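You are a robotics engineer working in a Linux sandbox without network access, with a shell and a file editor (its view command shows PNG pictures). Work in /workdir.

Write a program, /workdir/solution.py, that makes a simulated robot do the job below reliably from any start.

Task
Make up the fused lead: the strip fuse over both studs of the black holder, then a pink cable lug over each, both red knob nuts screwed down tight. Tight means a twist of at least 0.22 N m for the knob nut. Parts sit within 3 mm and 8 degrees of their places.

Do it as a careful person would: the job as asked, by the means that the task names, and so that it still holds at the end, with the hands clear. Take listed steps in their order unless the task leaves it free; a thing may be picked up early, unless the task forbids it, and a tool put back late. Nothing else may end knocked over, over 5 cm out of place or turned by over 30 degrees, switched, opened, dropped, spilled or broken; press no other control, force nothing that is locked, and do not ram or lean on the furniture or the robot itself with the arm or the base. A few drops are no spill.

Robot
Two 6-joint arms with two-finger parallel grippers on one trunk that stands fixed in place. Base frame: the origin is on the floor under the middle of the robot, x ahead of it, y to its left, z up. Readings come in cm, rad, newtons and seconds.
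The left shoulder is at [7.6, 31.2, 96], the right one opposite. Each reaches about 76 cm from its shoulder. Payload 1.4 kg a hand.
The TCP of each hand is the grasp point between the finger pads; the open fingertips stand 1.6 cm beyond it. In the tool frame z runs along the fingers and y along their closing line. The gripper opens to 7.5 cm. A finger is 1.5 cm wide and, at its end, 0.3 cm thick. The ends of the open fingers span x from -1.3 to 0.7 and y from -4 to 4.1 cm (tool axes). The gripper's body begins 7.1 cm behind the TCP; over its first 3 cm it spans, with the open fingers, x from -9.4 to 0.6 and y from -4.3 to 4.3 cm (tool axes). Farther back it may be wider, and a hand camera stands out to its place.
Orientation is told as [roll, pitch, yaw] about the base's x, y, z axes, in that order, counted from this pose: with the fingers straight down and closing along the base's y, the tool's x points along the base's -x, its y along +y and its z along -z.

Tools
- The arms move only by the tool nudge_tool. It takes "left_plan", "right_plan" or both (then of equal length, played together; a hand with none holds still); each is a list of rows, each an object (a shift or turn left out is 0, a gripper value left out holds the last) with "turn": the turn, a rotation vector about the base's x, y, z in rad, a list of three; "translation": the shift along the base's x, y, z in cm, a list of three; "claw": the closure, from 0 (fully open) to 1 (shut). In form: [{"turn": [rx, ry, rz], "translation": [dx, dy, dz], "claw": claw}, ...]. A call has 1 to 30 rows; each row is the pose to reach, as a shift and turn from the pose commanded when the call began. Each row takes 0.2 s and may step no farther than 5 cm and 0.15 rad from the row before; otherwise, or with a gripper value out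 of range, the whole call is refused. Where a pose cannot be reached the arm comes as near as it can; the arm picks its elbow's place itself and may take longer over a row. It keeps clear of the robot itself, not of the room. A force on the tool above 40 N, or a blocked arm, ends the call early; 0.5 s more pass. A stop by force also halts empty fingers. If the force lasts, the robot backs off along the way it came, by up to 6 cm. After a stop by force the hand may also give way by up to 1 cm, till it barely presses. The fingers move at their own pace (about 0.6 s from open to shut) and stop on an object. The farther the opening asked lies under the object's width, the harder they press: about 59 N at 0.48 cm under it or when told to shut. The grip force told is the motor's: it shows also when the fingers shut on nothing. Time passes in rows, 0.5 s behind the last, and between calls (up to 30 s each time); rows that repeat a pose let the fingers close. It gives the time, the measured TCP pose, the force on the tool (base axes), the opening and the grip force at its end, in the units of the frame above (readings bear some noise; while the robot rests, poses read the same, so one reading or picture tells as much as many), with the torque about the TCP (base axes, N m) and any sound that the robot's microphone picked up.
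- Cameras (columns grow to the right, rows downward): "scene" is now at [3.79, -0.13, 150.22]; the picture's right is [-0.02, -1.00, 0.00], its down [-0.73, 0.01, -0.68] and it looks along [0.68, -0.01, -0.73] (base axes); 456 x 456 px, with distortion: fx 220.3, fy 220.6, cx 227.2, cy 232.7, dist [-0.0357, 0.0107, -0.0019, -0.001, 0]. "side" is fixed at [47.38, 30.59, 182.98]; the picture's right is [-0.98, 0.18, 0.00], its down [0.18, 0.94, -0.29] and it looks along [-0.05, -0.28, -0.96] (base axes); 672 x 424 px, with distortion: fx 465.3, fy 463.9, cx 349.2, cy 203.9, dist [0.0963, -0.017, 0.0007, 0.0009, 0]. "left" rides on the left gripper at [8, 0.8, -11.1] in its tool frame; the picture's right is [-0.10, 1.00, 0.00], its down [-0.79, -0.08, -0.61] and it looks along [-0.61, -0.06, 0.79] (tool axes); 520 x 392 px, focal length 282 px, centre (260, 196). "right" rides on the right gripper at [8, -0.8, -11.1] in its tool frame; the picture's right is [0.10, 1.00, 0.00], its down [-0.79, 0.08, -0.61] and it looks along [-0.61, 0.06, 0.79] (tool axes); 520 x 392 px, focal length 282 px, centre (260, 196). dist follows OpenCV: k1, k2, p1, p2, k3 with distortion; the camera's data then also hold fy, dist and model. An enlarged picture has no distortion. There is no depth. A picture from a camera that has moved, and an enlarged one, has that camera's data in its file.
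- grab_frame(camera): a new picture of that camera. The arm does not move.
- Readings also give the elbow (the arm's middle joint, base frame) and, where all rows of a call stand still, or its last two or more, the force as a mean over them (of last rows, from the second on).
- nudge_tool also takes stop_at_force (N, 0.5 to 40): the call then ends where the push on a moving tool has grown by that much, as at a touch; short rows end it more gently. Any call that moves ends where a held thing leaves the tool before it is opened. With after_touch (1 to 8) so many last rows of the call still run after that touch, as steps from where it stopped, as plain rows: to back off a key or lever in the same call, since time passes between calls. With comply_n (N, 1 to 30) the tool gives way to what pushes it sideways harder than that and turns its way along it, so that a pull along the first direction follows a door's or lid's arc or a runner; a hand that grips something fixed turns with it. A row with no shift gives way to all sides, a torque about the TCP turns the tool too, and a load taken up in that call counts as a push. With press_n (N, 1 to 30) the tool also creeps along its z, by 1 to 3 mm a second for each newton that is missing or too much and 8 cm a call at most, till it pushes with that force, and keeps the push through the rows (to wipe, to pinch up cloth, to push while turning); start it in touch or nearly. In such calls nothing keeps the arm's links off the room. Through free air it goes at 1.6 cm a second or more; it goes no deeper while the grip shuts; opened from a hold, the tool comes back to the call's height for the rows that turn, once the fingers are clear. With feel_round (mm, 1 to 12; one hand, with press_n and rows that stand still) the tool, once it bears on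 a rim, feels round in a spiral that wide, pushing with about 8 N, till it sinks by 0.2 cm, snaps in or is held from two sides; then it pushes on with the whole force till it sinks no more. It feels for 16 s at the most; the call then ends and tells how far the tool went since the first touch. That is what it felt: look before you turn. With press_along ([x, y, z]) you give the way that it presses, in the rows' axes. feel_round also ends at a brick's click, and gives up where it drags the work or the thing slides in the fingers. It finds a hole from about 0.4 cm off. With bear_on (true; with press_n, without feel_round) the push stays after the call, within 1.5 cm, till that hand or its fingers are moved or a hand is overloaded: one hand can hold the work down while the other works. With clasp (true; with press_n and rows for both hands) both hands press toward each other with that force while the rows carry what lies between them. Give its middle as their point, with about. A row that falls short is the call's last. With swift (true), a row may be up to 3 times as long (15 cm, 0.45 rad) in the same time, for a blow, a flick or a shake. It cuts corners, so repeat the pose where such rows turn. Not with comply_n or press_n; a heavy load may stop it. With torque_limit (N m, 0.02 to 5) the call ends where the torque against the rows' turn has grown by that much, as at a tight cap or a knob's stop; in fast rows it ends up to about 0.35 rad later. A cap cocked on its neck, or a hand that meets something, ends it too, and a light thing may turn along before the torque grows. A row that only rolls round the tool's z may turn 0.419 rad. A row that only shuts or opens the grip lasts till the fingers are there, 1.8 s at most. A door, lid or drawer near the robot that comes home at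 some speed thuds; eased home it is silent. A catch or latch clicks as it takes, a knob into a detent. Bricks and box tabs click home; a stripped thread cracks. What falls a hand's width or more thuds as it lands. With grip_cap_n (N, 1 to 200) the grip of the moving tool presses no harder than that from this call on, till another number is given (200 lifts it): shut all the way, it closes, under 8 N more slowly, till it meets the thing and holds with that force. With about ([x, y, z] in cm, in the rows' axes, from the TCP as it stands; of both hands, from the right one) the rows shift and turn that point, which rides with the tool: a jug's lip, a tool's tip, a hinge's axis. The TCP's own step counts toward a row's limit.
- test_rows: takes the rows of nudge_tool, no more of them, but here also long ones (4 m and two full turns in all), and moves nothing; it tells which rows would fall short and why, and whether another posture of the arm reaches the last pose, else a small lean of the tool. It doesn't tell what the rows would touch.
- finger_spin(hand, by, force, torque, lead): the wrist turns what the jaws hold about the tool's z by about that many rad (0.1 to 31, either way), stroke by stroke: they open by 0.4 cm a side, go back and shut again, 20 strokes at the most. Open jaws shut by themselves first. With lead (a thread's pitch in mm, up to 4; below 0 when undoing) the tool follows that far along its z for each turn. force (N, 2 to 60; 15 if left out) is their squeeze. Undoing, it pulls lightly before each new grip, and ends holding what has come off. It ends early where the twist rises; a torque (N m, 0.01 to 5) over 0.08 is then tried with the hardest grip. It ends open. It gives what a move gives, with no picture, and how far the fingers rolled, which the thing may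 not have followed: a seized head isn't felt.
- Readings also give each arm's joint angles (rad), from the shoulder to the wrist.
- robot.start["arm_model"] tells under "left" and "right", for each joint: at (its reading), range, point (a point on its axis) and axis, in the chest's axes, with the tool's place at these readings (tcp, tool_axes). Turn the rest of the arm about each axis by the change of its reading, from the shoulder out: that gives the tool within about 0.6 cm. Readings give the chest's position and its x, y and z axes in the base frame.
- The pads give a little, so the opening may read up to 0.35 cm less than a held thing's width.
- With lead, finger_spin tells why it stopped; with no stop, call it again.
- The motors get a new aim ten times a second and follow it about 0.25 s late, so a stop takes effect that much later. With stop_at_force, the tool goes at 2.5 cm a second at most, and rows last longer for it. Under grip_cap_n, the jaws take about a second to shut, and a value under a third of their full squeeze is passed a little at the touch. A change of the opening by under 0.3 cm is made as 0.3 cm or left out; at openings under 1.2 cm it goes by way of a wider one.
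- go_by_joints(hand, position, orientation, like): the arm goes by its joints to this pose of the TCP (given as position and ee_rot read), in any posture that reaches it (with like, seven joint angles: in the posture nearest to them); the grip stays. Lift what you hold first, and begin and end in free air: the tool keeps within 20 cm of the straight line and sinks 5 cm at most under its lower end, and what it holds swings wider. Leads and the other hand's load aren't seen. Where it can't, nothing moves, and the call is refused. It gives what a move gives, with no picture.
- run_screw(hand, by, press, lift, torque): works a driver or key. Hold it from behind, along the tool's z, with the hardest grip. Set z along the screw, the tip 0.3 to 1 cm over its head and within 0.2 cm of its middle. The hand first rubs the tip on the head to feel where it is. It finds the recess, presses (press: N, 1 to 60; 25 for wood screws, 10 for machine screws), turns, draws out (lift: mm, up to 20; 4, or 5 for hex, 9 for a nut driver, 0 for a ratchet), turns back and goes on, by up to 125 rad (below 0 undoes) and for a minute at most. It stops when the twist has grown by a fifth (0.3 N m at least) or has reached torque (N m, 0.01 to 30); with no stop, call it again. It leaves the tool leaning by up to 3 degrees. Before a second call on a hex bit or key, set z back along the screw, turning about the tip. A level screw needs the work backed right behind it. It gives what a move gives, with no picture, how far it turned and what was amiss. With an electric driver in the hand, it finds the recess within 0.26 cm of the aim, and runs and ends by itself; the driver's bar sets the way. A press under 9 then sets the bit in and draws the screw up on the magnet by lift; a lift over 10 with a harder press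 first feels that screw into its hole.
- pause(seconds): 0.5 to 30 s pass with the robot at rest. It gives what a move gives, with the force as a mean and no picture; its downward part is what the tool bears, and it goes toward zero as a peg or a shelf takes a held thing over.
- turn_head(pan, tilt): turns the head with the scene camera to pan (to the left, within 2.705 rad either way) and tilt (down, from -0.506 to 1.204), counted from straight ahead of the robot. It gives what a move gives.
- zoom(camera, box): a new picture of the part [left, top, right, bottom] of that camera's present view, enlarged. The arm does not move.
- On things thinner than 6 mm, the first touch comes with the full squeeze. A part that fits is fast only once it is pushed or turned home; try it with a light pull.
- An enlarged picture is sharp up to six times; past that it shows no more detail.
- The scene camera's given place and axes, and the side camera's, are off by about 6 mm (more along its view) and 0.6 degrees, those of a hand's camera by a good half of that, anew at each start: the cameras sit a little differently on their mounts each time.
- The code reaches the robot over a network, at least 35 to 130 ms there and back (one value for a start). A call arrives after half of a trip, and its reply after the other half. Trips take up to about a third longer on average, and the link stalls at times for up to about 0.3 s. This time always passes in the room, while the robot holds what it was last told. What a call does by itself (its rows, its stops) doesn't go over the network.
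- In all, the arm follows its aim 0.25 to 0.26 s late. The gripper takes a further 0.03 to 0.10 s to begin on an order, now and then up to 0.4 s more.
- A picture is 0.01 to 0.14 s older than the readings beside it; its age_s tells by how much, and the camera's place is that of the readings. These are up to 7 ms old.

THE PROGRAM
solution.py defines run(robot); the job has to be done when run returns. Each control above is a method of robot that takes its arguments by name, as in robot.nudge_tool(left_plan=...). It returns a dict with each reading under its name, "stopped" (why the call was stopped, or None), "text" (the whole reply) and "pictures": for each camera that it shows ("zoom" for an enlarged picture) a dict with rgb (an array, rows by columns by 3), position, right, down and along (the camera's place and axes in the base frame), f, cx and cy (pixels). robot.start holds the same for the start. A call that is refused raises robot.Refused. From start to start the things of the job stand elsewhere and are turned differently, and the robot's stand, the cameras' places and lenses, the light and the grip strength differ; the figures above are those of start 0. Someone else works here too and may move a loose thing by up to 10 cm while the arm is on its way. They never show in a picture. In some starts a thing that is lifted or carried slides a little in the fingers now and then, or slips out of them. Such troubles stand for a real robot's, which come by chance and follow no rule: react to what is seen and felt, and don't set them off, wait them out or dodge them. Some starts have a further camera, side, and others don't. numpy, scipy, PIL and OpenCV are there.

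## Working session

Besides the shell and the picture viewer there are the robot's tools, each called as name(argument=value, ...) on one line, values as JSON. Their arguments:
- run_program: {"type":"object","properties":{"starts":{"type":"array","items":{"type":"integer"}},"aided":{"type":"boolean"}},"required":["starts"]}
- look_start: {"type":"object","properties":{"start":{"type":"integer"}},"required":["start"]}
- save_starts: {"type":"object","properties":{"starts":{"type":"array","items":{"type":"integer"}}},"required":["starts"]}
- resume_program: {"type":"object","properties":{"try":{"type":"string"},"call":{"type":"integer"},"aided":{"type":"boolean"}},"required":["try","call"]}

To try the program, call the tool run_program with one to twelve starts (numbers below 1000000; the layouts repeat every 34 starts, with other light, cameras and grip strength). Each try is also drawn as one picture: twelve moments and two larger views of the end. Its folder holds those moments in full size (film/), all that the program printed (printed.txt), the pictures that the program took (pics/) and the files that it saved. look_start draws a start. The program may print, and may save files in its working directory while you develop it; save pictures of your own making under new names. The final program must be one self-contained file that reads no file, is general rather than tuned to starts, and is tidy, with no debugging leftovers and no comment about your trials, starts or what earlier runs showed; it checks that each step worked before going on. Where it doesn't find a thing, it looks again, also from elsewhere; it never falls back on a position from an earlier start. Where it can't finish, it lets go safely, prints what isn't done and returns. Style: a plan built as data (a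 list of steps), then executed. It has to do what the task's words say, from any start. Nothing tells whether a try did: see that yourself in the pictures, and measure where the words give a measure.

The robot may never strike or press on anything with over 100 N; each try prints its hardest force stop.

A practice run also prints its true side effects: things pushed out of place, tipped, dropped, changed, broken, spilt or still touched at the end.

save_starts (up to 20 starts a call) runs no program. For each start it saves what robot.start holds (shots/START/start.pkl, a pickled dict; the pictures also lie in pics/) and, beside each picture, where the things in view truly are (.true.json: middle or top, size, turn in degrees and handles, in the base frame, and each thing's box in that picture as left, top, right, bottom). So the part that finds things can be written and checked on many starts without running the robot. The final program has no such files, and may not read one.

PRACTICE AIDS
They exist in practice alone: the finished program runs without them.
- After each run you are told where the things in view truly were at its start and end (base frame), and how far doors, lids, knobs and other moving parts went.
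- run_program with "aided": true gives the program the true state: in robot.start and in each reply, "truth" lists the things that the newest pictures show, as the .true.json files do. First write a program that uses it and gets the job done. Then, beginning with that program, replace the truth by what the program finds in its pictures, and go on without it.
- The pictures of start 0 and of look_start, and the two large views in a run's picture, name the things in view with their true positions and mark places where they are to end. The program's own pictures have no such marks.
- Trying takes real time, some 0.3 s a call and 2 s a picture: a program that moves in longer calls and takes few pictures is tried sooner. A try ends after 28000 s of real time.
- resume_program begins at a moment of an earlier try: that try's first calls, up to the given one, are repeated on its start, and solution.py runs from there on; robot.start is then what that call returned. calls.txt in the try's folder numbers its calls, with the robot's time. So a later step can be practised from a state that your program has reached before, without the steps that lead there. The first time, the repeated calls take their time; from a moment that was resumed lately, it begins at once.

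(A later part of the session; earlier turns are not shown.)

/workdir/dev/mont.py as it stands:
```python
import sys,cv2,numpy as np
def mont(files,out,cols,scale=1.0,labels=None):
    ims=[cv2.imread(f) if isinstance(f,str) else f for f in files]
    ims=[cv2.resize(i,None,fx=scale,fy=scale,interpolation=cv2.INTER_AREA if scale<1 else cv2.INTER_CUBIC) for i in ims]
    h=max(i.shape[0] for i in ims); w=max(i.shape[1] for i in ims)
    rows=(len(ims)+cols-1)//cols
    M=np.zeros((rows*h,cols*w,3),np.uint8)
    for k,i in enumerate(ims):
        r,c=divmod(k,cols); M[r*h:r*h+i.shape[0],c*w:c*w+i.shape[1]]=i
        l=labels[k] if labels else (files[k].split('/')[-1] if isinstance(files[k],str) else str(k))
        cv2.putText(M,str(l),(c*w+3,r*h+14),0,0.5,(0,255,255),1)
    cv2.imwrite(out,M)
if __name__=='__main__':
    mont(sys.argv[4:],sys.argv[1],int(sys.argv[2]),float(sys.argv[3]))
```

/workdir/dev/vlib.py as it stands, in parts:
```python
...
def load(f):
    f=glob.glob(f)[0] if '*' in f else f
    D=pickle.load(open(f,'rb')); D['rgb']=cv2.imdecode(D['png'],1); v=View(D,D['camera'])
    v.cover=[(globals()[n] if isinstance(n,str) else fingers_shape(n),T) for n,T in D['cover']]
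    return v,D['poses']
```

```bash
cd /workdir && cat dev/log.py && cat dev/ev.sh && cat dev/vlib.py && ls runs/027_start1034 | head -40
```

```text
# ---- DEV ONLY: logging round the real program
import pickle, time, functools, traceback
np.set_printoptions(precision=2,suppress=True,linewidth=200)
DBG={'n':0,'calls':0,'depth':0,'t':0.0,'truth':{},'snap':True}
LOGF=open('log.txt','w')
def log(*a):
    print(f"{DBG['calls']:4d} {DBG['t']:6.0f} "+'  '*DBG['depth']+' '.join(str(x) for x in a),file=LOGF,flush=True)
def p6(T): return f"{T[:3,3]} y{heading(T[:3,0])/DEG:.0f} t{tilt_of(T)/DEG:.0f}"
def ptool(T): return f"{T[:3,3]} lean{angle_between(T[:3,2],-Z)/DEG:.0f} side{math.asin(T[2,1])/DEG:.0f} x{heading(-T[:3,0])/DEG:.0f}{'cam' if T[2,0]<0 else 'body'}"
def snap(name,view,items=()):
    DBG['n']+=1
    if DBG['snap']:
        im=view.rgb[...,::-1].copy()
        for sh,T in items:
            for p in contour(sh,T,view)[2]: cv2.circle(im,tuple(int(round(v*16)) for v in p),8,(0,255,0),-1,cv2.LINE_AA,4)
        cv2.imwrite(f"d{DBG['n']:03d}_{name}.jpg",im,[cv2.IMWRITE_JPEG_QUALITY,85])
        pickle.dump(dict(png=cv2.imencode('.jpg',view.rgb,[cv2.IMWRITE_JPEG_QUALITY,98,cv2.IMWRITE_JPEG_SAMPLING_FACTOR,cv2.IMWRITE_JPEG_SAMPLING_FACTOR_444])[1],f=view.f,cx=view.middle[0]+.5,cy=view.middle[1]+.5,camera=view.camera,poses=[i[1] for i in items],
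             cover=[({id(HOLDER):'HOLDER',id(FUSE):'FUSE',id(LUG):'LUG',id(NUT):'NUT',id(ROBOT_PLATE):'ROBOT_PLATE'}.get(id(c[0]),getattr(c[0],'gap',None)),c[1]) for c in view.cover]),open(f"d{DBG['n']:03d}_{name}.pkl",'wb'))
    return f"d{DBG['n']:03d}"
_fs=fingers_shape
def fingers_shape(gap):
    s=_fs(gap); s.gap=gap; return s
def things(reply):
    t=reply.get('truth')
    if isinstance(t,dict):
        t=[x for v in t.values() for x in (v['things'] if isinstance(v,dict) else v if isinstance(v,list) else [])]
    return t or []
NAMES={'strip fuse':'F','crimped ring lug':'L','knob nut':'N','strip fuse holder':'H'}
def truth(link):
    if 'truth' not in link.robot.start: return
    seen=[]
    for t in things(link.latest_any):
        if t['name'] in NAMES:
            s=f"{NAMES[t['name']]}{t['centre']}y{t['yaw']:.0f}t{t['tilt']}".replace(' ','')
            if s not in seen: seen.append(s)
    log('truth',*seen)
_call=Link.call
def _counted(self,control,**k):
    DBG['calls']+=1
    try: r=_call(self,control,**k)
    except Trouble as t: log('REFUSED',t); raise
    DBG['t']=r.get('time',DBG['t']); DBG['link']=self
    if things(r): self.latest_any=r
    if r.get('stopped') or any('out of reach' in key for key in r): log('STOP',control,r['stopped'],[ (key,r[key]) for key in r if 'out of reach' in key])
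    if 'sound' in r['text'].lower() or 'thud' in r['text']: log('SOUND',[l for l in r['text'].splitlines() if 'sound' in l.lower() or 'thud' in l])
    return r
Link.call=_counted; Link.latest_any={}
def traced(owner,name,before=None,after=None):
    f=owner.get(name) if isinstance(owner,dict) else getattr(owner,name,None)
    if f is None: return
    @functools.wraps(f)
    def g(*a,**k):
        if before: log(name,before(*a,**k)); DBG['depth']+=1
        try: r=f(*a,**k)
        except Trouble as t:
            if not getattr(t,'logged',0): log('TROUBLE in',name,':',t); t.logged=1
            raise
        finally:
            if before: DBG['depth']-=1
        if after:
            s=after(r,*a,**k)
            if s is not None: log(name,'->',s)
        return r
    if isinstance(owner,dict): owner[name]=g
    else: setattr(owner,name,g)
G=globals()
def ppart(p): return 'None' if p is None else f"{p.kind.name} {p6(p.pose)} tr{p.trust:.2f}"
def pmove(m): return 'None' if not m else f"{m.part.kind.name} {m.arm.hand} from {ptool(m.part.pose@m.grip)} {'FIT' if m.fits else 'REST'} {ptool(m.goal@m.grip)} c{m.cost:.1f}"
traced(G,'best_fit',after=lambda r,kind,patch,*a,**k: None if DBG.get('quiet') else snap(kind.name,patch.view,[(kind.shape,r.pose)])+' '+ppart(r)+err(r))
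traced(G,'find_holder',after=lambda r,view,guess,doubt: snap('holder',view,[(HOLDER,r.pose)])+f" m{r.match:.2f} shown{r.shown:.0f} d{r.pose[:3,3]-guess[:3,3]} {np.degrees(rotvec(r.pose@inv(guess)))}")
_identify=identify
def identify(kind,view,pixel,ground,guesses=(),finalists=4):
    DBG['quiet']=finalists<4
    try: return _identify(kind,view,pixel,ground,guesses,finalists)
    finally: DBG['quiet']=False
traced(Scene,'calibrate',lambda s,a:a.hand,lambda r,s,a:f"slant{np.degrees(a.slant)} off{a.offset} mount{a.mount[:3,3]}")
traced(Scene,'locate_holder',after=lambda r,s:p6(s.holder))
def _sv(r,s,*a):
    truth(s.link); return f"loose {[p.kind.name for p in s.loose]} seated {[(k.name,sd) for k,sd in s.seated]}"
traced(Scene,'survey',lambda s,*a:'',_sv)
traced(Scene,'search',lambda s,k,*a:k.name)
def _cs(r,s,a,k,side,*x,**kw):
    truth(s.link); return 'ok' 
traced(Scene,'check_seat',lambda s,a,k,side,*x,**kw:f"{k.name} {side}",_cs)
traced(Scene,'off_seat',after=lambda r,*a:np.r_[r[0][:2],r[1]] if DBG['depth']>1 else None)
traced(Job,'next_move',after=lambda r,*a:pmove(r[0] if isinstance(r,tuple) else r))
traced(G,'approach',lambda s,m:pmove(m),lambda r,s,m:f'skew {m.part.skew}')
traced(Job,'go_to_part',after=lambda r,*a:pmove(r))
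traced(Arm,'reach_for',after=lambda r,*a:f'short {r:.2f}')
traced(G,'pick',lambda *a:'',lambda r,*a:f"gap {r.arm.gap} f {r.arm.sensor('gripper_force')}")
CENTRE={'fuse':(0,0,.55),'lug':(1.78,0,.64),'nut':(0,0,1.2)}
def err(part):
    link=DBG['link']; sc=DBG.get('scene'); c=apply(part.pose,CENTRE[part.kind.name])
    for t in things(link.latest_any)+things(link.robot.start):
        if t['name']=='strip fuse holder': DBG['off']=np.r_[sc.holder[:2,3]-t['centre'][:2],0]
    ts=[t for t in things(link.latest_any) if NAMES.get(t['name'])==part.kind.name[0].upper()]
    if not ts or 'off' not in DBG: return ''
    t=min(ts,key=lambda t:norm(c-DBG['off']-t['centre']))
    return f" ERR{c-DBG['off']-t['centre']} true y{t['yaw']:.0f} t{t['tilt']}"
traced(Load,'measure',after=lambda r,l,*a,**k:f"gap {l.arm.gap} slip {apply(l.grip@l.held,l.kind.core)-l.kind.core} {np.degrees(rotvec(l.grip@l.held))}")
traced(Load,'release',lambda l,*a:''); traced(Load,'lay_down',lambda l,*a:'')
traced(G,'line_up',lambda *a:''); traced(G,'put_on',lambda *a:'')
traced(Arm,'settle',after=lambda r,a,goal,*x,**k:f"{a.hand} miss {a.tool[:3,3]-goal[:3,3]} {gap_between(a.tool,goal)[1]/DEG:.1f}")
traced(Screwing,'choose_grip',after=lambda r,*a:f"{r[0].hand} {ptool(r[1])}")
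traced(Screwing,'__enter__',lambda *a:''); traced(Screwing,'ease',lambda s,n=1:n)
def _tk(r,s,angle,sq=None):
    s.tw=getattr(s,'tw',[])+[f"{r:.2f}"]; s.gg=s.arm.gap
    if angle==0: return f"back {r} gap{s.arm.gap}"
traced(Screwing,'turn_knob',after=_tk)
def _st(r,s,n):
    t=' '.join(s.tw[-n:]) if not r else ' '.join(s.tw[-6:]); return f"{'TIGHT' if r else ''} gap{s.gg} tw {t} n{s.thread.strokes:.2f} drift{s.drift}"
traced(Screwing,'stroke',after=_st)
traced(Scene,'swing',after=lambda r,s,side:(truth(s.link),f"{side} {r/DEG:.1f} nut height {s.nut_height(side):.2f}")[1])
traced(Scene,'inspect',lambda s,k,side:k.name)
traced(G,'swing_lug',lambda s,side,a:f"{a/DEG:.0f}")
traced(Arm,'follow',after=lambda r,a,tools,gap=None,**k:f"{a.hand} {ptool(tools[0])} .. {ptool(tools[-1])} miss {a.tool[:3,3]-tools[-1][:3,3]} gap{a.gap}" if gap and gap<2 else None)
for n in('prepare','fit','run_down','tighten','straighten','clear_hands','check'): traced(Job,n,lambda j,*a,**k:[getattr(x,'name',x) for x in a])
def _register():
    import sys,types
    m=sys.modules['devmod']=types.ModuleType('devmod')
    for k,v in list(globals().items()):
        if isinstance(v,type) and ('run_path' in v.__module__ or v.__module__ in('devmod',__name__)):
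            v.__module__='devmod'; setattr(m,k,v)
SHARED={'FUSES':FUSES,'LUGS':LUGS,'NUTS':NUTS}
class _P(pickle.Pickler):
    def persistent_id(self,o): return next((k for k,v in SHARED.items() if v is o),None)
class _U(pickle.Unpickler):
    def persistent_load(self,k): return SHARED[k]
def ckpt(job):
    _register(); link=job.scene.link; SHARED['robot']=link.robot
    _P(open(f"ckpt_{DBG['calls']}.pkl",'wb')).dump(job); log('CKPT')
def unckpt(path,robot):
    _register(); SHARED['robot']=robot; return _U(open(path,'rb')).load()
RESUME=None
def _step(f):
    def g(job,*a,**k):
        DBG['scene']=job.scene; ckpt(job); return f(job,*a,**k)
    return g
for n in('fit','run_down','tighten','straighten'): setattr(Job,n,_step(getattr(Job,n)))
import dataclasses
PLAN=[dataclasses.replace(s,action=getattr(Job,s.action.__name__)) for s in PLAN]
import os
if os.getcwd().split('start')[-1].isdigit() and 1000<=int(os.getcwd().split('start')[-1])<3000: PLAN=PLAN[:6]
_run=run
def run(robot):
    t0=time.time()
    if RESUME:
        job=unckpt(f"/workdir/runs/{RESUME[0]}/ckpt_{RESUME[1]}.pkl",robot); DBG['calls']=RESUME[1]; G['Job']=lambda robot:job
    try: _run(robot)
    finally:
        if 'truth' in robot.start and 'link' in DBG: truth(DBG['link'])
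        print(f"[calls {DBG['calls']} time {DBG['t']:.0f} real {time.time()-t0:.0f}]")
#!/bin/sh
# ev.sh run from to [pattern]
P=${4:-'TROUBLE|STOP|REFUSED|SOUND|fit \[|go_to_part|truth|pick ->|swing|run_down|tighten|TIGHT|follow'}
awk -v a=${2:-0} -v b=${3:-99999} '$1>=a && $1<=b' /workdir/runs/$1/log.txt | grep -E "$P" | sed -E 's/^ *([0-9]+) +[0-9]+ +/\1 /; s/  +/ /g; s/\[ /[/g; s/ ?[FH]\[[^]]*\]y-?[0-9]+t[0-9]+//g; s/best_fit -> //; s/go_to_part -> //; s/([0-9]\.[0-9])[0-9]([] ])/\1\2/g' | cut -c1-${W:-190}
import glob,pickle,json,sys,time,os
for f in sorted(glob.glob('/workdir/src/[0-8]*.py')): exec(compile(open(f).read(),f,'exec'))
from mont import mont
np.set_printoptions(precision=3,suppress=True,linewidth=200)
def cam_of(p):
    R=np.c_[p['right'],p['down'],p['along']]; u,_,vt=np.linalg.svd(R); return pose(u@vt,p['position'])
def mkview(p): return View(p,cam_of(p))
def draw(view,items,k=1):
    im=cv2.resize(view.rgb[...,::-1].copy(),None,fx=k,fy=k,interpolation=cv2.INTER_CUBIC)
    for sh,T,*c in items:
        _,_,px,n,l,cues=contour(sh,T,view)
        for p in px: cv2.circle(im,tuple(int(round(v*16)) for v in (p+0.5)*k-0.5),10,c[0] if c else (0,255,0),-1,cv2.LINE_AA,4)
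    return im
def load(f):
    f=glob.glob(f)[0] if '*' in f else f
    D=pickle.load(open(f,'rb')); D['rgb']=cv2.imdecode(D['png'],1); v=View(D,D['camera'])
    v.cover=[(globals()[n] if isinstance(n,str) else fingers_shape(n),T) for n,T in D['cover']]
    return v,D['poses']
calls.txt
ckpt_126.pkl
ckpt_157.pkl
ckpt_187.pkl
ckpt_19.pkl
ckpt_214.pkl
ckpt_241.pkl
ckpt_268.pkl
ckpt_298.pkl
ckpt_327.pkl
ckpt_357.pkl
ckpt_384.pkl
ckpt_411.pkl
ckpt_441.pkl
ckpt_468.pkl
ckpt_498.pkl
ckpt_528.pkl
ckpt_558.pkl
ckpt_62.pkl
d001_holder.jpg
d001_holder.pkl
d002_holder.jpg
d002_holder.pkl
d003_fuse.jpg
d003_fuse.pkl
d004_lug.jpg
d004_lug.pkl
d005_lug.jpg
d005_lug.pkl
d006_nut.jpg
d006_nut.pkl
d007_nut.jpg
d007_nut.pkl
d008_fuse.jpg
d008_fuse.pkl
d009_fuse.jpg
d009_fuse.pkl
d010_fuse.jpg
d010_fuse.pkl
d011_fuse.jpg
```

```bash
cd /workdir && python3 dev/mont.py /tmp/m.png 3 0.9 shots/33/pics/*scene.png shots/14/pics/*scene.png shots/12/pics/*scene.png shots/5/pics/*scene.png shots/22/pics/*scene.png shots/17/pics/*scene.png; ls shots/33 shots/33/pics
```

```text
shots/33:
pics
start.pkl

shots/33/pics:
000_left.json
000_left.png
000_left.true.json
000_right.json
000_right.png
000_right.true.json
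000_scene.json
000_scene.png
000_scene.true.json
000_side.json
000_side.png
000_side.true.json
```

```bash
cd /workdir && dev/ev.sh 027_start1034 0 600 | head -70; cat runs/027_start1034/printed.txt | tail -20; ls runs/027_start1034/film runs/027_start1034/*.png
```

```text
19 fit ['fuse', 0]
26 truth L[47.9,22.7,78.7]y-90t116 L[20.4,-6.2,80.0]y92t0 N[30.7,-17.3,80.6]y-20t0 N[29.5,16.1,80.6]y-106t0
28 fuse right from [38.8 -21.9 82.2] lean2 side-0 x90body FIT [36.4 -2.5 83.4] lean0 side0 x90body c0.0
39 pick -> gap 2.2 f 56.9
62 truth L[47.9,22.7,78.7]y-90t116 L[20.4,-6.2,80.0]y92t0 N[30.7,-17.3,80.6]y-20t0 N[29.5,16.1,80.6]y-106t0
62 fit ['lug', 1]
70 truth L[47.9,22.7,78.7]y-90t116 L[20.4,-6.2,80.0]y92t0 N[30.7,-17.3,80.6]y-20t0 N[29.5,16.1,80.6]y-106t0
72 lug right from [19.0 -3.8 81.3] lean18 side14 x91cam FIT [36.7 3.3 83.7] lean16 side12 x88cam c1.3
81 pick -> gap 1.1 f 56.7
126 truth L[47.9,22.7,78.7]y-90t116 L[37.5,1.8,82.9]y90t8 N[30.7,-17.3,80.6]y-20t0 N[29.5,16.1,80.6]y-106t0
126 fit ['lug', -1]
135 truth L[47.9,22.7,78.7]y-90t116 L[37.5,1.8,82.9]y90t8 N[30.7,-17.3,80.6]y-20t0 N[29.5,16.1,80.6]y-106t0
137 lug left from [46.5 22.1 80.1] lean29 side-29 x86body REST [27.7 8.9 81.7] lean31 side31 x-60cam c8.6
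148 pick -> gap 1.1 f 57.3
157 fit ['lug', -1]
165 truth L[35.1,8.2,80.2]y167t102 L[37.5,1.8,82.9]y90t8 N[30.7,-17.3,80.6]y-20t0 N[29.5,16.1,80.6]y-106t0
168 lug right from [32.0 8.5 81.7] lean16 side13 x-11cam REST [27.8 -2.4 81.6] lean32 side-31 x65cam c7.4
179 pick -> gap 1.1 f 57.1
187 fit ['lug', -1]
195 truth L[31.5,-2.2,80.2]y-125t102 L[37.5,1.8,82.9]y90t8 N[30.7,-17.3,80.6]y-20t0 N[29.5,16.1,80.6]y-106t0
197 lug right from [29.6 -3.4 81.4] lean14 side11 x56cam REST [27.8 -2.4 81.6] lean32 side-31 x65cam c7.3
206 pick -> gap 1.1 f 56.5
214 fit ['lug', -1]
222 truth L[31.4,-1.9,80.2]y-125t102 L[37.5,1.8,82.9]y90t8 N[30.7,-17.3,80.6]y-20t0 N[29.5,16.1,80.6]y-106t0
224 lug right from [29.5 -3.1 81.4] lean14 side11 x56cam REST [27.8 -2.4 81.6] lean32 side-31 x65cam c7.3
233 pick -> gap 1.1 f 57.1
241 fit ['lug', -1]
249 truth L[31.5,-1.8,80.2]y-125t102 L[37.5,1.8,82.9]y90t8 N[30.7,-17.3,80.6]y-20t0 N[29.5,16.1,80.6]y-106t0
251 lug right from [29.6 -2.9 81.4] lean14 side11 x55cam REST [27.8 -2.4 81.6] lean32 side-31 x65cam c7.3
260 pick -> gap 1.1 f 57.1
268 fit ['lug', -1]
276 truth L[31.1,-2.0,80.2]y-123t102 L[37.5,1.8,82.9]y90t8 N[30.7,-17.3,80.6]y-20t0 N[29.5,16.1,80.6]y-106t0
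279 lug left from [29.5 -2.4 81.4] lean13 side-11 x-120cam REST [27.8 5.6 81.6] lean32 side31 x-95cam c7.4
290 pick -> gap 1.1 f 56.6
298 fit ['lug', -1]
306 truth L[29.4,5.9,80.2]y-92t102 L[37.5,1.8,82.9]y90t8 N[30.7,-17.3,80.6]y-20t0 N[29.5,16.1,80.6]y-106t0
308 lug left from [28.3 4.9 81.3] lean9 side-8 x-92body REST [27.8 5.4 81.6] lean31 side31 x-90body c7.2
319 pick -> gap 1.2 f 57.4
327 fit ['lug', -1]
335 truth L[29.8,6.0,80.2]y-93t102 L[37.5,1.8,82.9]y90t8 N[30.7,-17.3,80.6]y-20t0 N[29.5,16.1,80.6]y-106t0
338 lug right from [28.3 5.3 81.1] lean7 side7 x87body REST [27.9 -10.2 81.6] lean31 side-31 x60body c7.2
349 pick -> gap 1.2 f 57.2
357 fit ['lug', -1]
365 truth L[31.0,-10.1,80.2]y-124t102 L[37.5,1.8,82.9]y90t8 N[30.7,-17.3,80.6]y-20t0 N[29.5,16.1,80.6]y-106t0
367 lug right from [29.2 -11.5 81.3] lean13 side11 x57cam REST [27.8 -2.4 81.6] lean32 side-31 x65cam c7.3
376 pick -> gap 1.1 f 56.5
384 fit ['lug', -1]
392 truth L[31.3,-2.1,80.2]y-124t102 L[37.5,1.8,82.9]y90t8 N[30.7,-17.3,80.6]y-20t0 N[29.5,16.1,80.6]y-106t0
394 lug right from [29.5 -3.4 81.4] lean14 side11 x57cam REST [27.8 -2.4 81.6] lean32 side-31 x65cam c7.3
403 pick -> gap 1.1 f 57.0
411 fit ['lug', -1]
419 truth L[31.2,-2.1,80.2]y-123t102 L[37.5,1.8,82.9]y90t8 N[30.7,-17.3,80.6]y-20t0 N[29.5,16.1,80.6]y-106t0
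422 lug left from [29.5 -2.5 81.4] lean14 side-11 x-120cam REST [27.8 5.6 81.6] lean32 side31 x-95cam c7.4
433 pick -> gap 1.1 f 56.6
441 fit ['lug', -1]
449 truth L[29.6,6.1,80.2]y-93t102 L[37.5,1.8,82.9]y90t8 N[30.7,-17.3,80.6]y-20t0 N[29.5,16.1,80.6]y-106t0
451 lug left from [28.5 5.1 81.2] lean9 side-8 x-92body REST [27.8 5.4 81.6] lean31 side31 x-90cam c7.2
460 pick -> gap 1.2 f 56.9
468 fit ['lug', -1]
476 truth L[29.6,6.0,80.2]y-93t102 L[37.5,1.8,82.9]y90t8 N[30.7,-17.3,80.6]y-20t0 N[29.5,16.1,80.6]y-106t0
479 lug right from [28.2 5.4 81.1 ] lean7 side7 x87cam REST [27.9 -10.2 81.6] lean31 side-31 x60body c7.2
490 pick -> gap 1.2 f 57.1
498 fit ['lug', -1]
506 truth L[30.9,-10.1,80.2]y-123t102 L[37.5,1.8,82.9]y90t8 N[30.7,-17.3,80.6]y-20t0 N[29.5,16.1,80.6]y-106t0
509 lug left from [29.4 -10.6 81.3] lean19 side-8 x-120cam REST [28.1 -9.8 81.6] lean36 side31 x-131cam c7.5
520 pick -> gap 1.1 f 57.3
528 fit ['lug', -1]
537 truth L[30.0,-9.8,80.5]y-124t83 L[37.5,1.8,82.9]y90t8 N[30.7,-17.3,80.6]y-20t0 N[29.5,16.1,80.6]y-106t0
539 lug right from [28.2 -10.8 81.6] lean17 side16 x60body REST [28.1 -10.3 81.7] lean19 side-19 x60cam c6.8
550 pick -> gap 1.2 f 56.4
Not done: put a lug over the right stud; start a nut on the left stud; start a nut on the right stud.
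[calls 592 time 959 real 1304]
runs/027_start1034/film.png

runs/027_start1034/film:
00_0s.png
01_34s.png
02_78s.png
03_122s.png
04_173s.png
05_243s.png
06_306s.png
07_424s.png
08_590s.png
09_729s.png
10_862s.png
11_959s.png
```

```bash
cd /workdir && awk '$1>=187 && $1<=242' runs/027_start1034/log.txt | cut -c1-200 | grep -v settle; dev/ev.sh 027_start101 0 900 | grep -E 'truth|REST|FIT' | cut -c1-130| head -30
```

```text
 187    298 CKPT
 187    298 fit ['lug', -1]
 187    298   survey 
 191    305     best_fit -> d066 nut [36.49  0.53 81.95] y34 t0 tr0.12 ERR[  8.   -15.98   2.55] true y-106 t0
 192    305     best_fit -> d067 lug [31.   -0.09 80.34] y-127 t103 tr0.93 ERR[-0.06 -0.1   0.01] true y-125 t102
 193    305     best_fit -> d068 lug [36.89  0.45 81.8 ] y94 t3 tr0.90 ERR[ 0.29  0.05 -0.56] true y90 t8
 194    305     best_fit -> d069 nut [28.42 16.43 79.45] y14 t2 tr0.94 ERR[-0.06 -0.11  0.05] true y-106 t0
 195    305     best_fit -> d070 nut [ 29.63 -16.86  79.46] y38 t2 tr0.93 ERR[-0.05  0.06  0.06] true y-20 t0
 195    305   truth F[37.6,-3.0,82.2]y-90t0 L[31.5,-2.2,80.2]y-125t102 L[37.5,1.8,82.9]y90t8 N[30.7,-17.3,80.6]y-20t0 N[29.5,16.1,80.6]y-106t0
 195    305   survey -> loose ['lug', 'nut', 'nut'] seated [('fuse', 0), ('lug', 1)]
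 195    305   next_move -> lug right from [29.83 -3.35 81.5 ] lean21 side19 x50cam REST [27.97 -2.55 81.84] lean21 side-19 x63cam c7.8
 195    305   approach lug right from [29.83 -3.35 81.5 ] lean21 side19 x50cam REST [27.97 -2.55 81.84] lean21 side-19 x63cam c7.8
 197    315     best_fit -> d071 lug [30.62 -0.21 80.34] y-122 t107 tr0.96 ERR[-0.29 -0.26  0.  ] true y-125 t102
 197    315   approach -> skew [-0.12 -0.23  0.  ]
 197    315   go_to_part -> lug right from [29.61 -3.45 81.48] lean14 side11 x56cam REST [27.82 -2.46 81.65] lean32 side-31 x65cam c7.3
 197    315   pick 
 203    324     best_fit -> d072 lug [30.44  0.05 80.28] y-123 t107 tr0.89 ERR[-0.49  0.02 -0.09] true y-125 t102
 205    327     reach_for -> short 0.09
 206    328   pick -> gap 1.17 f 56.5
 208    330   best_fit -> d073 lug [30.22 -0.83 82.79] y-123 t107 tr0.72 ERR[-0.22 -0.07 -0.11] true y-125 t103
 208    330   measure -> gap 1.17 slip [-0.09  0.15  0.02] [ 1.05 -0.42  0.57]
 208    330   lay_down 
 211    337     release 
 214    342 CKPT
 214    342 fit ['lug', -1]
 214    342   survey 
 218    348     best_fit -> d074 nut [36.49  0.54 81.94] y34 t0 tr0.12 ERR[  8.   -15.96   2.54] true y-106 t0
 219    348     best_fit -> d075 lug [30.93  0.2  80.34] y-127 t103 tr0.94 ERR[-0.03 -0.11  0.02] true y-125 t102
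 220    348     best_fit -> d076 lug [36.89  0.45 81.8 ] y94 t3 tr0.90 ERR[ 0.29  0.05 -0.56] true y90 t8
 221    348     best_fit -> d077 nut [28.41 16.43 79.46] y15 t2 tr0.94 ERR[-0.06 -0.11  0.06] true y-106 t0
 222    348     best_fit -> d078 nut [ 29.63 -16.86  79.47] y38 t2 tr0.93 ERR[-0.05  0.06  0.07] true y-20 t0
 222    348   truth F[37.6,-3.0,82.2]y-90t0 L[31.4,-1.9,80.2]y-125t102 L[37.5,1.8,82.9]y90t8 N[30.7,-17.3,80.6]y-20t0 N[29.5,16.1,80.6]y-106t0
 222    348   survey -> loose ['lug', 'nut', 'nut'] seated [('fuse', 0), ('lug', 1)]
 222    348   next_move -> lug right from [29.76 -3.06 81.5 ] lean21 side19 x50cam REST [27.98 -2.56 81.83] lean21 side-19 x63cam c7.8
 222    348   approach lug right from [29.76 -3.06 81.5 ] lean21 side19 x50cam REST [27.98 -2.56 81.83] lean21 side-19 x63cam c7.8
 224    358     best_fit -> d079 lug [30.61  0.09 80.33] y-122 t107 tr0.97 ERR[-0.21 -0.25 -0.01] true y-125 t102
 224    358   approach -> skew [-0.08 -0.21  0.  ]
 224    358   go_to_part -> lug right from [29.58 -3.15 81.45] lean14 side11 x56cam REST [27.82 -2.46 81.65] lean32 side-31 x65cam c7.3
 224    358   pick 
 228    364     best_fit -> d080 lug [30.37  0.38 80.25] y-123 t107 tr0.90 ERR[-0.46  0.04 -0.13] true y-125 t102
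 232    370     reach_for -> short -0.01
 233    372   pick -> gap 1.17 f 57.1
 235    374   best_fit -> d081 lug [30.26 -0.37 82.78] y-123 t107 tr0.70 ERR[-0.28 -0.01 -0.1 ] true y-125 t103
 235    374   measure -> gap 1.17 slip [-0.14  0.03  0.  ] [ 1.14 -0.41 -0.07]
 235    374   lay_down 
 238    380     release 
 241    385 CKPT
 241    385 fit ['lug', -1]
 241    385   survey 
26 truth L[30.0,23.5,80.0]y-68t0 L[47.5,-7.9,78.6]y-108t135 N[29.0,-15.8,80.6]y100t0 N[35.7,8.1,80.6]y46t0
28 fuse right from [38.9 -22.0 82.2] lean1 side1 x90body FIT [37.0 -3.1 83.4] lean0 side0 x90body c0.1
61 truth L[30.0,23.5,80.0]y-68t0 L[47.5,-7.9,78.6]y-108t135 N[29.0,-15.8,80.6]y100t0 N[35.7,8.1,80.6]y46t0
69 truth L[30.0,23.5,80.0]y-68t0 L[47.5,-7.9,78.6]y-108t135 N[29.0,-15.8,80.6]y100t0 N[35.7,8.1,80.6]y46t0
71 nut left from [35.3 8.1 82.5] lean1 side1 x46body REST [29.0 8.8 82.3] lean0 side0 x-120body c1.6
97 truth L[30.1,23.5,80.1]y-70t1 L[47.5,-7.9,78.6]y-108t135 N[29.0,-15.8,80.6]y100t0 N[29.4,9.5,80.6]y-116t0
99 lug left from [30.4 22.1 80.6] lean13 side0 x-70body FIT [37.6 3.1 83.6] lean10 side0 x80body c1.2
146 truth L[37.8,1.8,83.0]y80t12 L[47.5,-7.9,78.6]y-108t135 N[29.0,-15.8,80.6]y100t0 N[29.4,9.5,80.6]y-116t0
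154 truth L[37.8,1.8,83.0]y80t12 L[47.5,-7.9,78.6]y-108t135 N[29.0,-15.8,80.6]y100t0 N[29.4,9.5,80.6]y-116t0
157 lug left from [46.6 -9.0 80.0] lean20 side15 x-110cam REST [26.5 13.1 81.5] lean22 side-20 x-87cam c10.4
182 truth L[37.8,1.8,83.0]y80t12 L[26.2,14.6,80.1]y-90t116 N[29.0,-15.8,80.6]y100t0 N[29.4,9.5,80.6]y-116t0
185 lug right from [25.5 13.0 81.5] lean26 side-25 x96cam REST [29.3 -7.5 81.8] lean21 side19 x57cam c7.5
214 truth L[37.8,1.8,83.0]y80t12 L[30.0,-5.8,80.1]y-119t116 N[29.0,-15.8,80.6]y100t0 N[29.4,9.5,80.6]y-116t0
217 lug left from [28.3 -7.2 81.4] lean20 side18 x-122cam REST [26.9 13.1 81.7] lean32 side-31 x-85cam c8.0
244 truth L[37.8,1.8,83.0]y80t12 L[25.9,14.5,80.1]y-88t116 N[29.0,-15.8,80.6]y100t0 N[29.4,9.5,80.6]y-116t0
247 lug right from [25.2 12.8 81.5] lean24 side-23 x97cam REST [29.2 -7.5 81.7] lean21 side19 x57cam c7.1
276 truth L[37.8,1.8,83.0]y80t12 L[30.0,-5.8,80.1]y-120t116 N[29.0,-15.8,80.6]y100t0 N[29.4,9.5,80.6]y-116t0
278 lug right from [28.4 -7.0 81.4 ] lean22 side-21 x63cam REST [29.5 -23.7 81.8 ] lean32 side31 x55cam c8.1
303 truth L[37.8,1.8,83.0]y80t12 L[29.7,-21.7,80.1]y-113t167 N[29.0,-15.8,80.6]y100t0 N[29.4,9.5,80.6]y-116t0
306 lug right from [28.3 -22.5 80.7] lean21 side-20 x64body REST [28.1 -23.8 81.7] lean45 side44 x-53body c13.3
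333 truth L[37.8,1.8,83.0]y80t12 L[30.3,-24.8,80.1]y122t116 N[29.0,-15.8,80.6]y100t0 N[29.4,9.5,80.6]y-116t0
335 lug right from [28.7 -23.5 81.1] lean16 side-16 x-57body REST [29.5 -23.4 81.7] lean31 side31 x60body c7.8
362 truth L[37.8,1.8,83.0]y80t12 L[30.1,-22.0,80.1]y-120t116 N[29.0,-15.8,80.6]y100t0 N[29.4,9.5,80.6]y-116t0
364 lug right from [28.5 -23. 81.1] lean20 side-20 x60body REST [29.6 -23.5 81.7] lean31 side31 x60cam c8.1
391 truth L[37.8,1.8,83.0]y80t12 L[30.2,-22.2,80.1]y-118t116 N[29.0,-15.8,80.6]y100t0 N[29.4,9.5,80.6]y-116t0
393 lug right from [28.6 -23.2 81.0] lean20 side-19 x62body REST [29.6 -23.5 81.7] lean31 side31 x60body c8.1
418 truth L[37.8,1.8,83.0]y80t12 L[30.2,-22.1,80.1]y-118t116 N[29.0,-15.8,80.6]y100t0 N[29.4,9.5,80.6]y-116t0
420 lug right from [28.6 -23.1 81.0] lean19 side-19 x62body REST [29.6 -23.5 81.7] lean31 side31 x60cam c8.0
447 truth L[37.8,1.8,83.0]y80t12 L[30.5,-22.1,80.1]y-120t116 N[29.0,-15.8,80.6]y100t0 N[29.4,9.5,80.6]y-116t0
449 lug right from [28.9 -23.1 80.9] lean18 side-18 x61body REST [29.5 -23.5 81.7] lean31 side31 x60body c8.0
```

View /workdir/runs/027_start1034/film/06_306s.png

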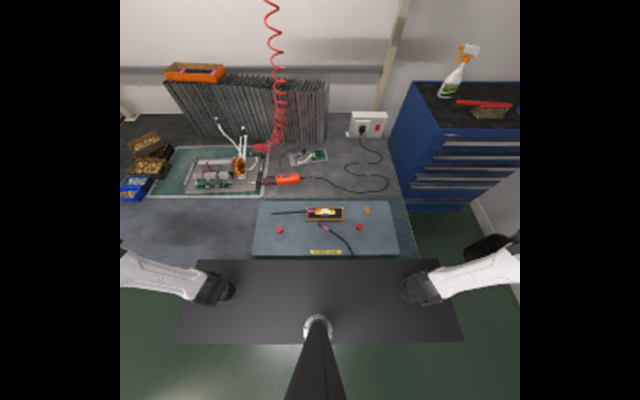

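```bash
cd /workdir && cat > /tmp/a.py <<'E'
import json,glob,cv2,numpy as np
ims=[]
for k in range(34):
    t=json.load(open(f'shots/{k}/pics/000_scene.true.json'))
    th=t['things'] if isinstance(t,dict) else t
    print(k,[(x['name'][:3],x['centre'],round(x['yaw']),x['tilt']) for x in th if 'lug' in x['name'] and x['tilt']>3], [x['tilt'] for x in th if 'nut' in x['name'] and x['tilt']>3]) if any(x.get('tilt',0)>3 for x in th if 'lug' in x['name'] or 'knob' in x['name']) else None
E
python3 /tmp/a.py; ls runs/027_start1034/pics | head -20; python3 - <<'E'
import json
t=json.load(open('/workdir/shots/14/pics/000_scene.true.json'))
th=t['things'] if isinstance(t,dict) else t
for x in th:
    if 'lug' in x['name'] or 'cable' in x['name'] or 'lead' in x['name']: print(x)
E
```

```text
0 [] [180]
1 [] [90, 90]
2 [] [90]
3 [] [90]
5 [('cri', [22.9, -13.7, 79.6], -65, 35)] []
10 [] [90]
12 [('cri', [25.7, 0.4, 80.7], -11, 69)] []
13 [('cri', [48.6, 23.7, 80.2], 48, 4)] []
14 [('cri', [47.9, 22.7, 78.7], -90, 116)] []
16 [] [63]
17 [('cri', [31.8, -8.8, 80.5], 137, 11)] []
19 [('cri', [32.4, 7.5, 80.2], -14, 12)] []
22 [('cri', [54.4, 20.8, 80.1], -77, 23)] []
25 [] [63]
26 [] [63]
28 [('cri', [41.6, -36.2, 80.3], -131, 7)] []
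31 [('cri', [49.5, 1.4, 80.1], -62, 8)] []
32 [] [66, 180]
33 [('cri', [47.6, -7.9, 78.6], -108, 135)] []
000_left.json
000_left.png
000_right.json
000_right.png
000_scene.json
000_scene.png
000_side.json
000_side.png
008_scene.json
008_scene.png
009_zoom.json
009_zoom.png
010_zoom.json
010_zoom.png
011_zoom.json
011_zoom.png
014_zoom.json
014_zoom.png
016_left.json
016_left.png
{'name': 'crimped ring lug', 'centre': [47.9, 22.7, 78.7], 'size': [5.5, 2.0, 1.3], 'yaw': -90.0, 'tilt': 116, 'foot_top_z': [77.4, 80.0]}
{'name': 'crimped ring lug', 'centre': [20.4, -6.2, 80.0], 'size': [5.5, 2.0, 1.3], 'yaw': 92.0, 'tilt': 0, 'foot_top_z': [79.4, 80.7], 'box': [236, 258, 251, 264]}
{'name': 'short power cable', 'centre': [19.9, 4.8, 79.9], 'corners': [[20.3, -3.4, 80.0], [19.6, 13.1, 79.8], [19.6, 13.1, 79.8], [20.3, -3.4, 80.0]], 'top_z': 80.0, 'box': [190, 261, 236, 266]}
{'name': 'fused lead pallet', 'centre': [32.0, -3.0, 79.1], 'size': [60.0, 25.0, 2.3], 'yaw': -90.0, 'tilt': 0, 'foot_top_z': [78.0, 80.3], 'box': [153, 204, 315, 266]}
{'name': 'short power cable', 'centre': [48.0, 11.7, 78.5], 'corners': [[48.1, 3.5, 78.4], [47.9, 20.0, 78.6], [47.9, 20.0, 78.6], [48.1, 3.5, 78.4]], 'top_z': 78.6}
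```

```bash
cd /workdir && for s in 1034 101 1032 73; do ls runs/027_start$s/pics/*zoom.png | head -2; done; python3 dev/mont.py /tmp/m.png 4 0.85 $(for s in 1034 101 1032 73; do ls runs/027_start$s/pics/*zoom.png | head -2; done)
```

```text
runs/027_start1034/pics/009_zoom.png
runs/027_start1034/pics/010_zoom.png
runs/027_start101/pics/009_zoom.png
runs/027_start101/pics/010_zoom.png
runs/027_start1032/pics/008_zoom.png
runs/027_start1032/pics/009_zoom.png
runs/027_start73/pics/009_zoom.png
runs/027_start73/pics/010_zoom.png
```

View /tmp/m.png

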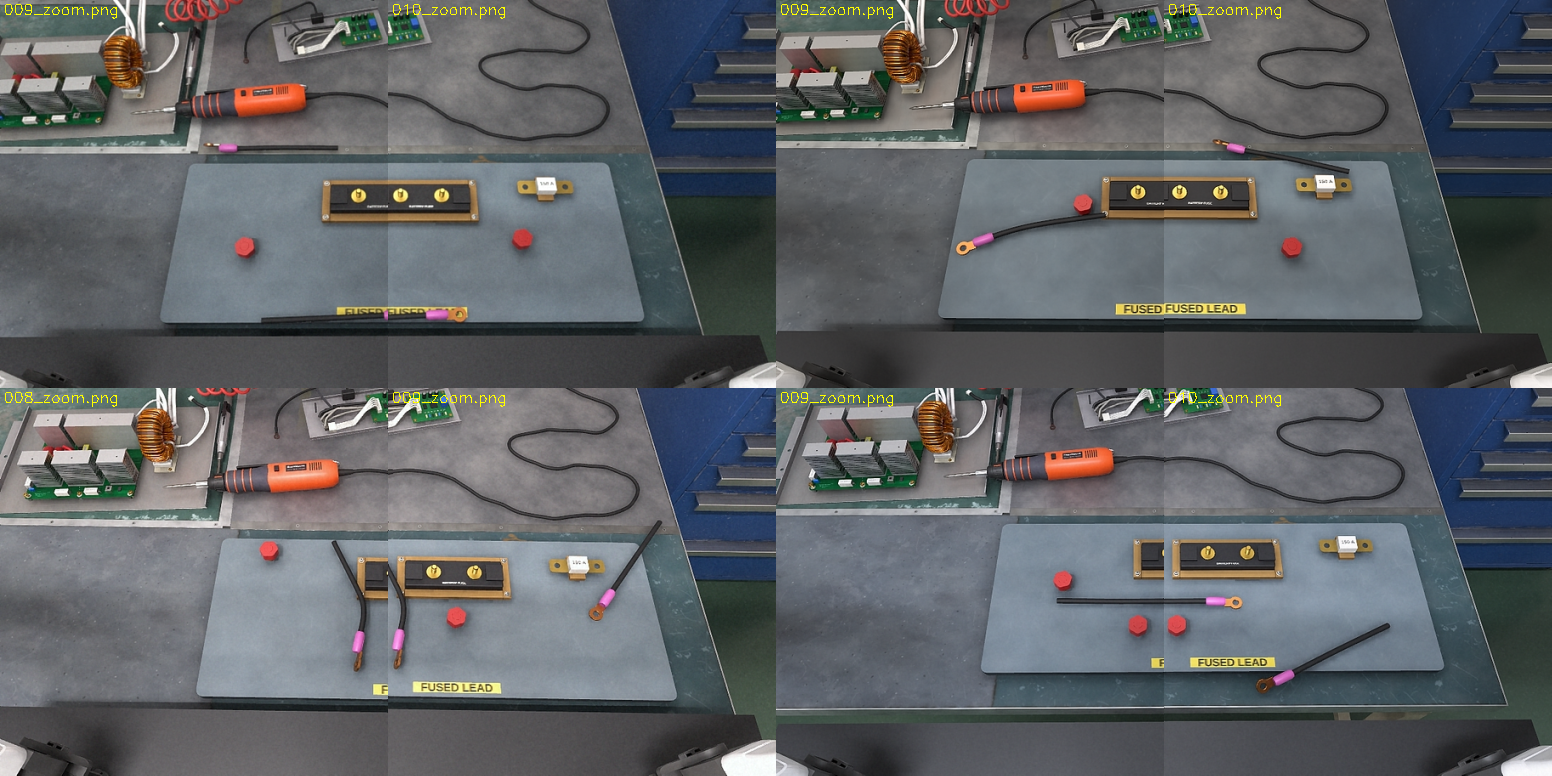

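```bash
cd /workdir && dev/ev.sh 027_start1032 0 900 | cut -c1-170; cat runs/027_start1032/printed.txt | tail
```

```text
22 fit ['fuse', 0]
29 truth L[25.7,0.4,80.7]y-11t69 L[33.3,-30.0,80.0]y-39t0 N[41.3,14.0,80.6]y93t0 N[30.4,-8.1,80.6]y-71t0
31 fuse right from [40.4 -27.0 82.2] lean2 side-0 x89body FIT [38.2 -7.7 83.4] lean0 side-0 x89body c0.0
42 pick -> gap 2.2 f 57.0
64 truth L[25.7,0.4,80.7]y-11t69 L[33.3,-30.0,80.0]y-39t0 N[41.3,14.0,80.6]y93t0 N[30.4,-8.1,80.6]y-71t0
64 fit ['lug', 1]
72 truth L[25.7,0.4,80.7]y-11t69 L[33.3,-30.0,80.0]y-39t0 N[41.3,14.0,80.6]y93t0 N[30.4,-8.1,80.6]y-71t0
74 lug left from [27.5 0.3 81.7] lean26 side-22 x-8cam REST [26.5 -19.3 81.5] lean25 side23 x-94cam c3.8
83 pick -> gap 1.2 f 56.8
91 fit ['lug', 1]
100 truth L[25.7,-18.3,80.4]y-90t47 L[33.3,-30.0,80.0]y-39t0 N[41.3,14.0,80.6]y93t0 N[30.4,-8.1,80.6]y-71t0
102 nut left from [41.8 13.5 82.4] lean1 side1 x63body REST [27.3 -3.5 82.3] lean0 side0 x30cam c1.6
111 pick -> gap 2.6 f 57.1
119 fit ['lug', 1]
127 truth L[25.7,-18.3,80.4]y-90t47 L[33.3,-30.0,80.0]y-39t0 N[26.5,-3.1,80.6]y53t0 N[30.4,-8.1,80.6]y-71t0
129 lug right from [35.7 -30.8 81.0] lean3 side1 x-39cam FIT [38.3 -1.5 83.6] lean0 side-0 x89cam c-0.5
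140 pick -> gap 1.1 f 57.0
231 truth L[25.7,-18.3,80.4]y-90t47 L[37.5,-3.1,82.9]y90t8 N[26.5,-3.1,80.6]y53t0 N[30.4,-8.1,80.6]y-71t0
231 fit ['lug', -1]
239 truth L[25.7,-18.3,80.4]y-90t47 L[37.5,-3.1,82.9]y90t8 N[26.5,-3.1,80.6]y53t0 N[30.4,-8.1,80.6]y-71t0
241 lug right from [26.5 -19.0 81.1] lean12 side12 x89cam REST [30.3 -15.4 81.6] lean11 side-11 x-60cam c3.0
250 pick -> gap 1.1 f 57.3
259 fit ['lug', -1]
267 truth L[29.1,-17.4,80.4]y111t37 L[37.5,-3.1,82.9]y90t8 N[26.5,-3.1,80.6]y53t0 N[30.4,-8.1,80.6]y-71t0
270 lug right from [28.6 -15.3 80.9] lean21 side-14 x107body FIT [37.5 -14.0 83.6] lean26 side24 x-87body c2.7
281 pick -> gap 1.1 f 56.8
322 truth L[38.2,-12.9,83.6]y-86t31 L[37.5,-3.1,82.9]y90t8 N[26.5,-3.1,80.6]y53t0 N[30.4,-8.1,80.6]y-71t0
322 fit ['nut', 1]
331 TROUBLE in survey : a part has left its seat
333 fit ['lug', -1]
340 truth L[38.2,-12.9,83.6]y-86t31 L[37.5,-3.1,82.9]y90t8 N[26.5,-3.1,80.6]y53t0 N[30.4,-8.1,80.6]y-71t0
344 lug right from [38.2 -13.9 84.1 ] lean38 side35 x-84body REST [31.1 -24.4 81.7] lean45 side-44 x-127body c21.4
353 pick -> gap 1.1 f 57.3
361 fit ['lug', -1]
369 truth L[30.9,-23.1,80.4]y-115t47 L[37.5,-3.1,82.9]y90t8 N[26.5,-3.1,80.6]y53t0 N[30.4,-8.1,80.6]y-71t0
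371 lug right from [31.1 -24.0 81.0] lean14 side14 x63cam REST [30.3 -15.4 81.6] lean11 side-11 x-60body c3.1
382 pick -> gap 1.1 f 57.0
390 fit ['lug', -1]
398 truth L[29.9,-16.9,80.3]y122t8 L[37.5,-3.1,82.9]y90t8 N[26.5,-3.1,80.6]y53t0 N[30.4,-8.1,80.6]y-71t0
401 lug right from [29.0 -15.2 80.5] lean9 side-4 x120body FIT [38.1 -13.8 83.6] lean0 side-0 x-91body c-0.1
412 pick -> gap 1.1 f 56.8
477 truth L[37.1,-13.3,83.5]y-86t27 L[37.5,-3.1,82.9]y90t8 N[26.5,-3.1,80.6]y53t0 N[30.4,-8.1,80.6]y-71t0
477 fit ['nut', 1]
486 truth L[37.1,-13.3,83.5]y-86t27 L[37.5,-3.1,82.9]y90t8 N[26.5,-3.1,80.6]y53t0 N[30.4,-8.1,80.6]y-71t0
488 nut right from [30.5 -7.5 82.1] lean1 side0 x108cam FIT [38.3 -4.6 85.9] lean0 side0 x-1cam c-0.5
499 pick -> gap 2.7 f 57.3
522 truth L[37.0,-13.3,83.5]y-86t27 L[38.9,-3.9,82.4]y39t16 N[26.5,-3.1,80.6]y53t0 N[37.5,-5.0,84.1]y121t0
522 swing -> 1 -49.6 nut height 0.53
522 fit ['nut', -1]
530 truth L[37.0,-13.3,83.5]y-86t27 L[38.9,-3.9,82.4]y39t16 N[26.5,-3.1,80.6]y53t0 N[37.5,-5.0,84.1]y121t0
532 nut right from [26.8 -2.5 82.6] lean2 side-1 x-9body FIT [38.2 -10.7 85.9] lean0 side-0 x-1cam c-0.6
539 pick -> gap 2.6 f 57.2
564 truth L[32.6,-17.2,80.0]y-29t123 L[39.0,-3.9,82.4]y39t18 N[37.5,-11.1,84.1]y7t0 N[37.5,-5.0,84.1]y121t0
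564 swing -> -1 148.0 nut height 0.53
564 truth L[32.6,-17.2,80.0]y-29t123 L[39.0,-3.9,82.4]y39t18 N[37.5,-11.1,84.1]y7t0 N[37.5,-5.0,84.1]y121t0
Trying to start a nut on the left stud: a part has left its seat.
The fused lead is made up.
[calls 564 time 918 real 1453]
```

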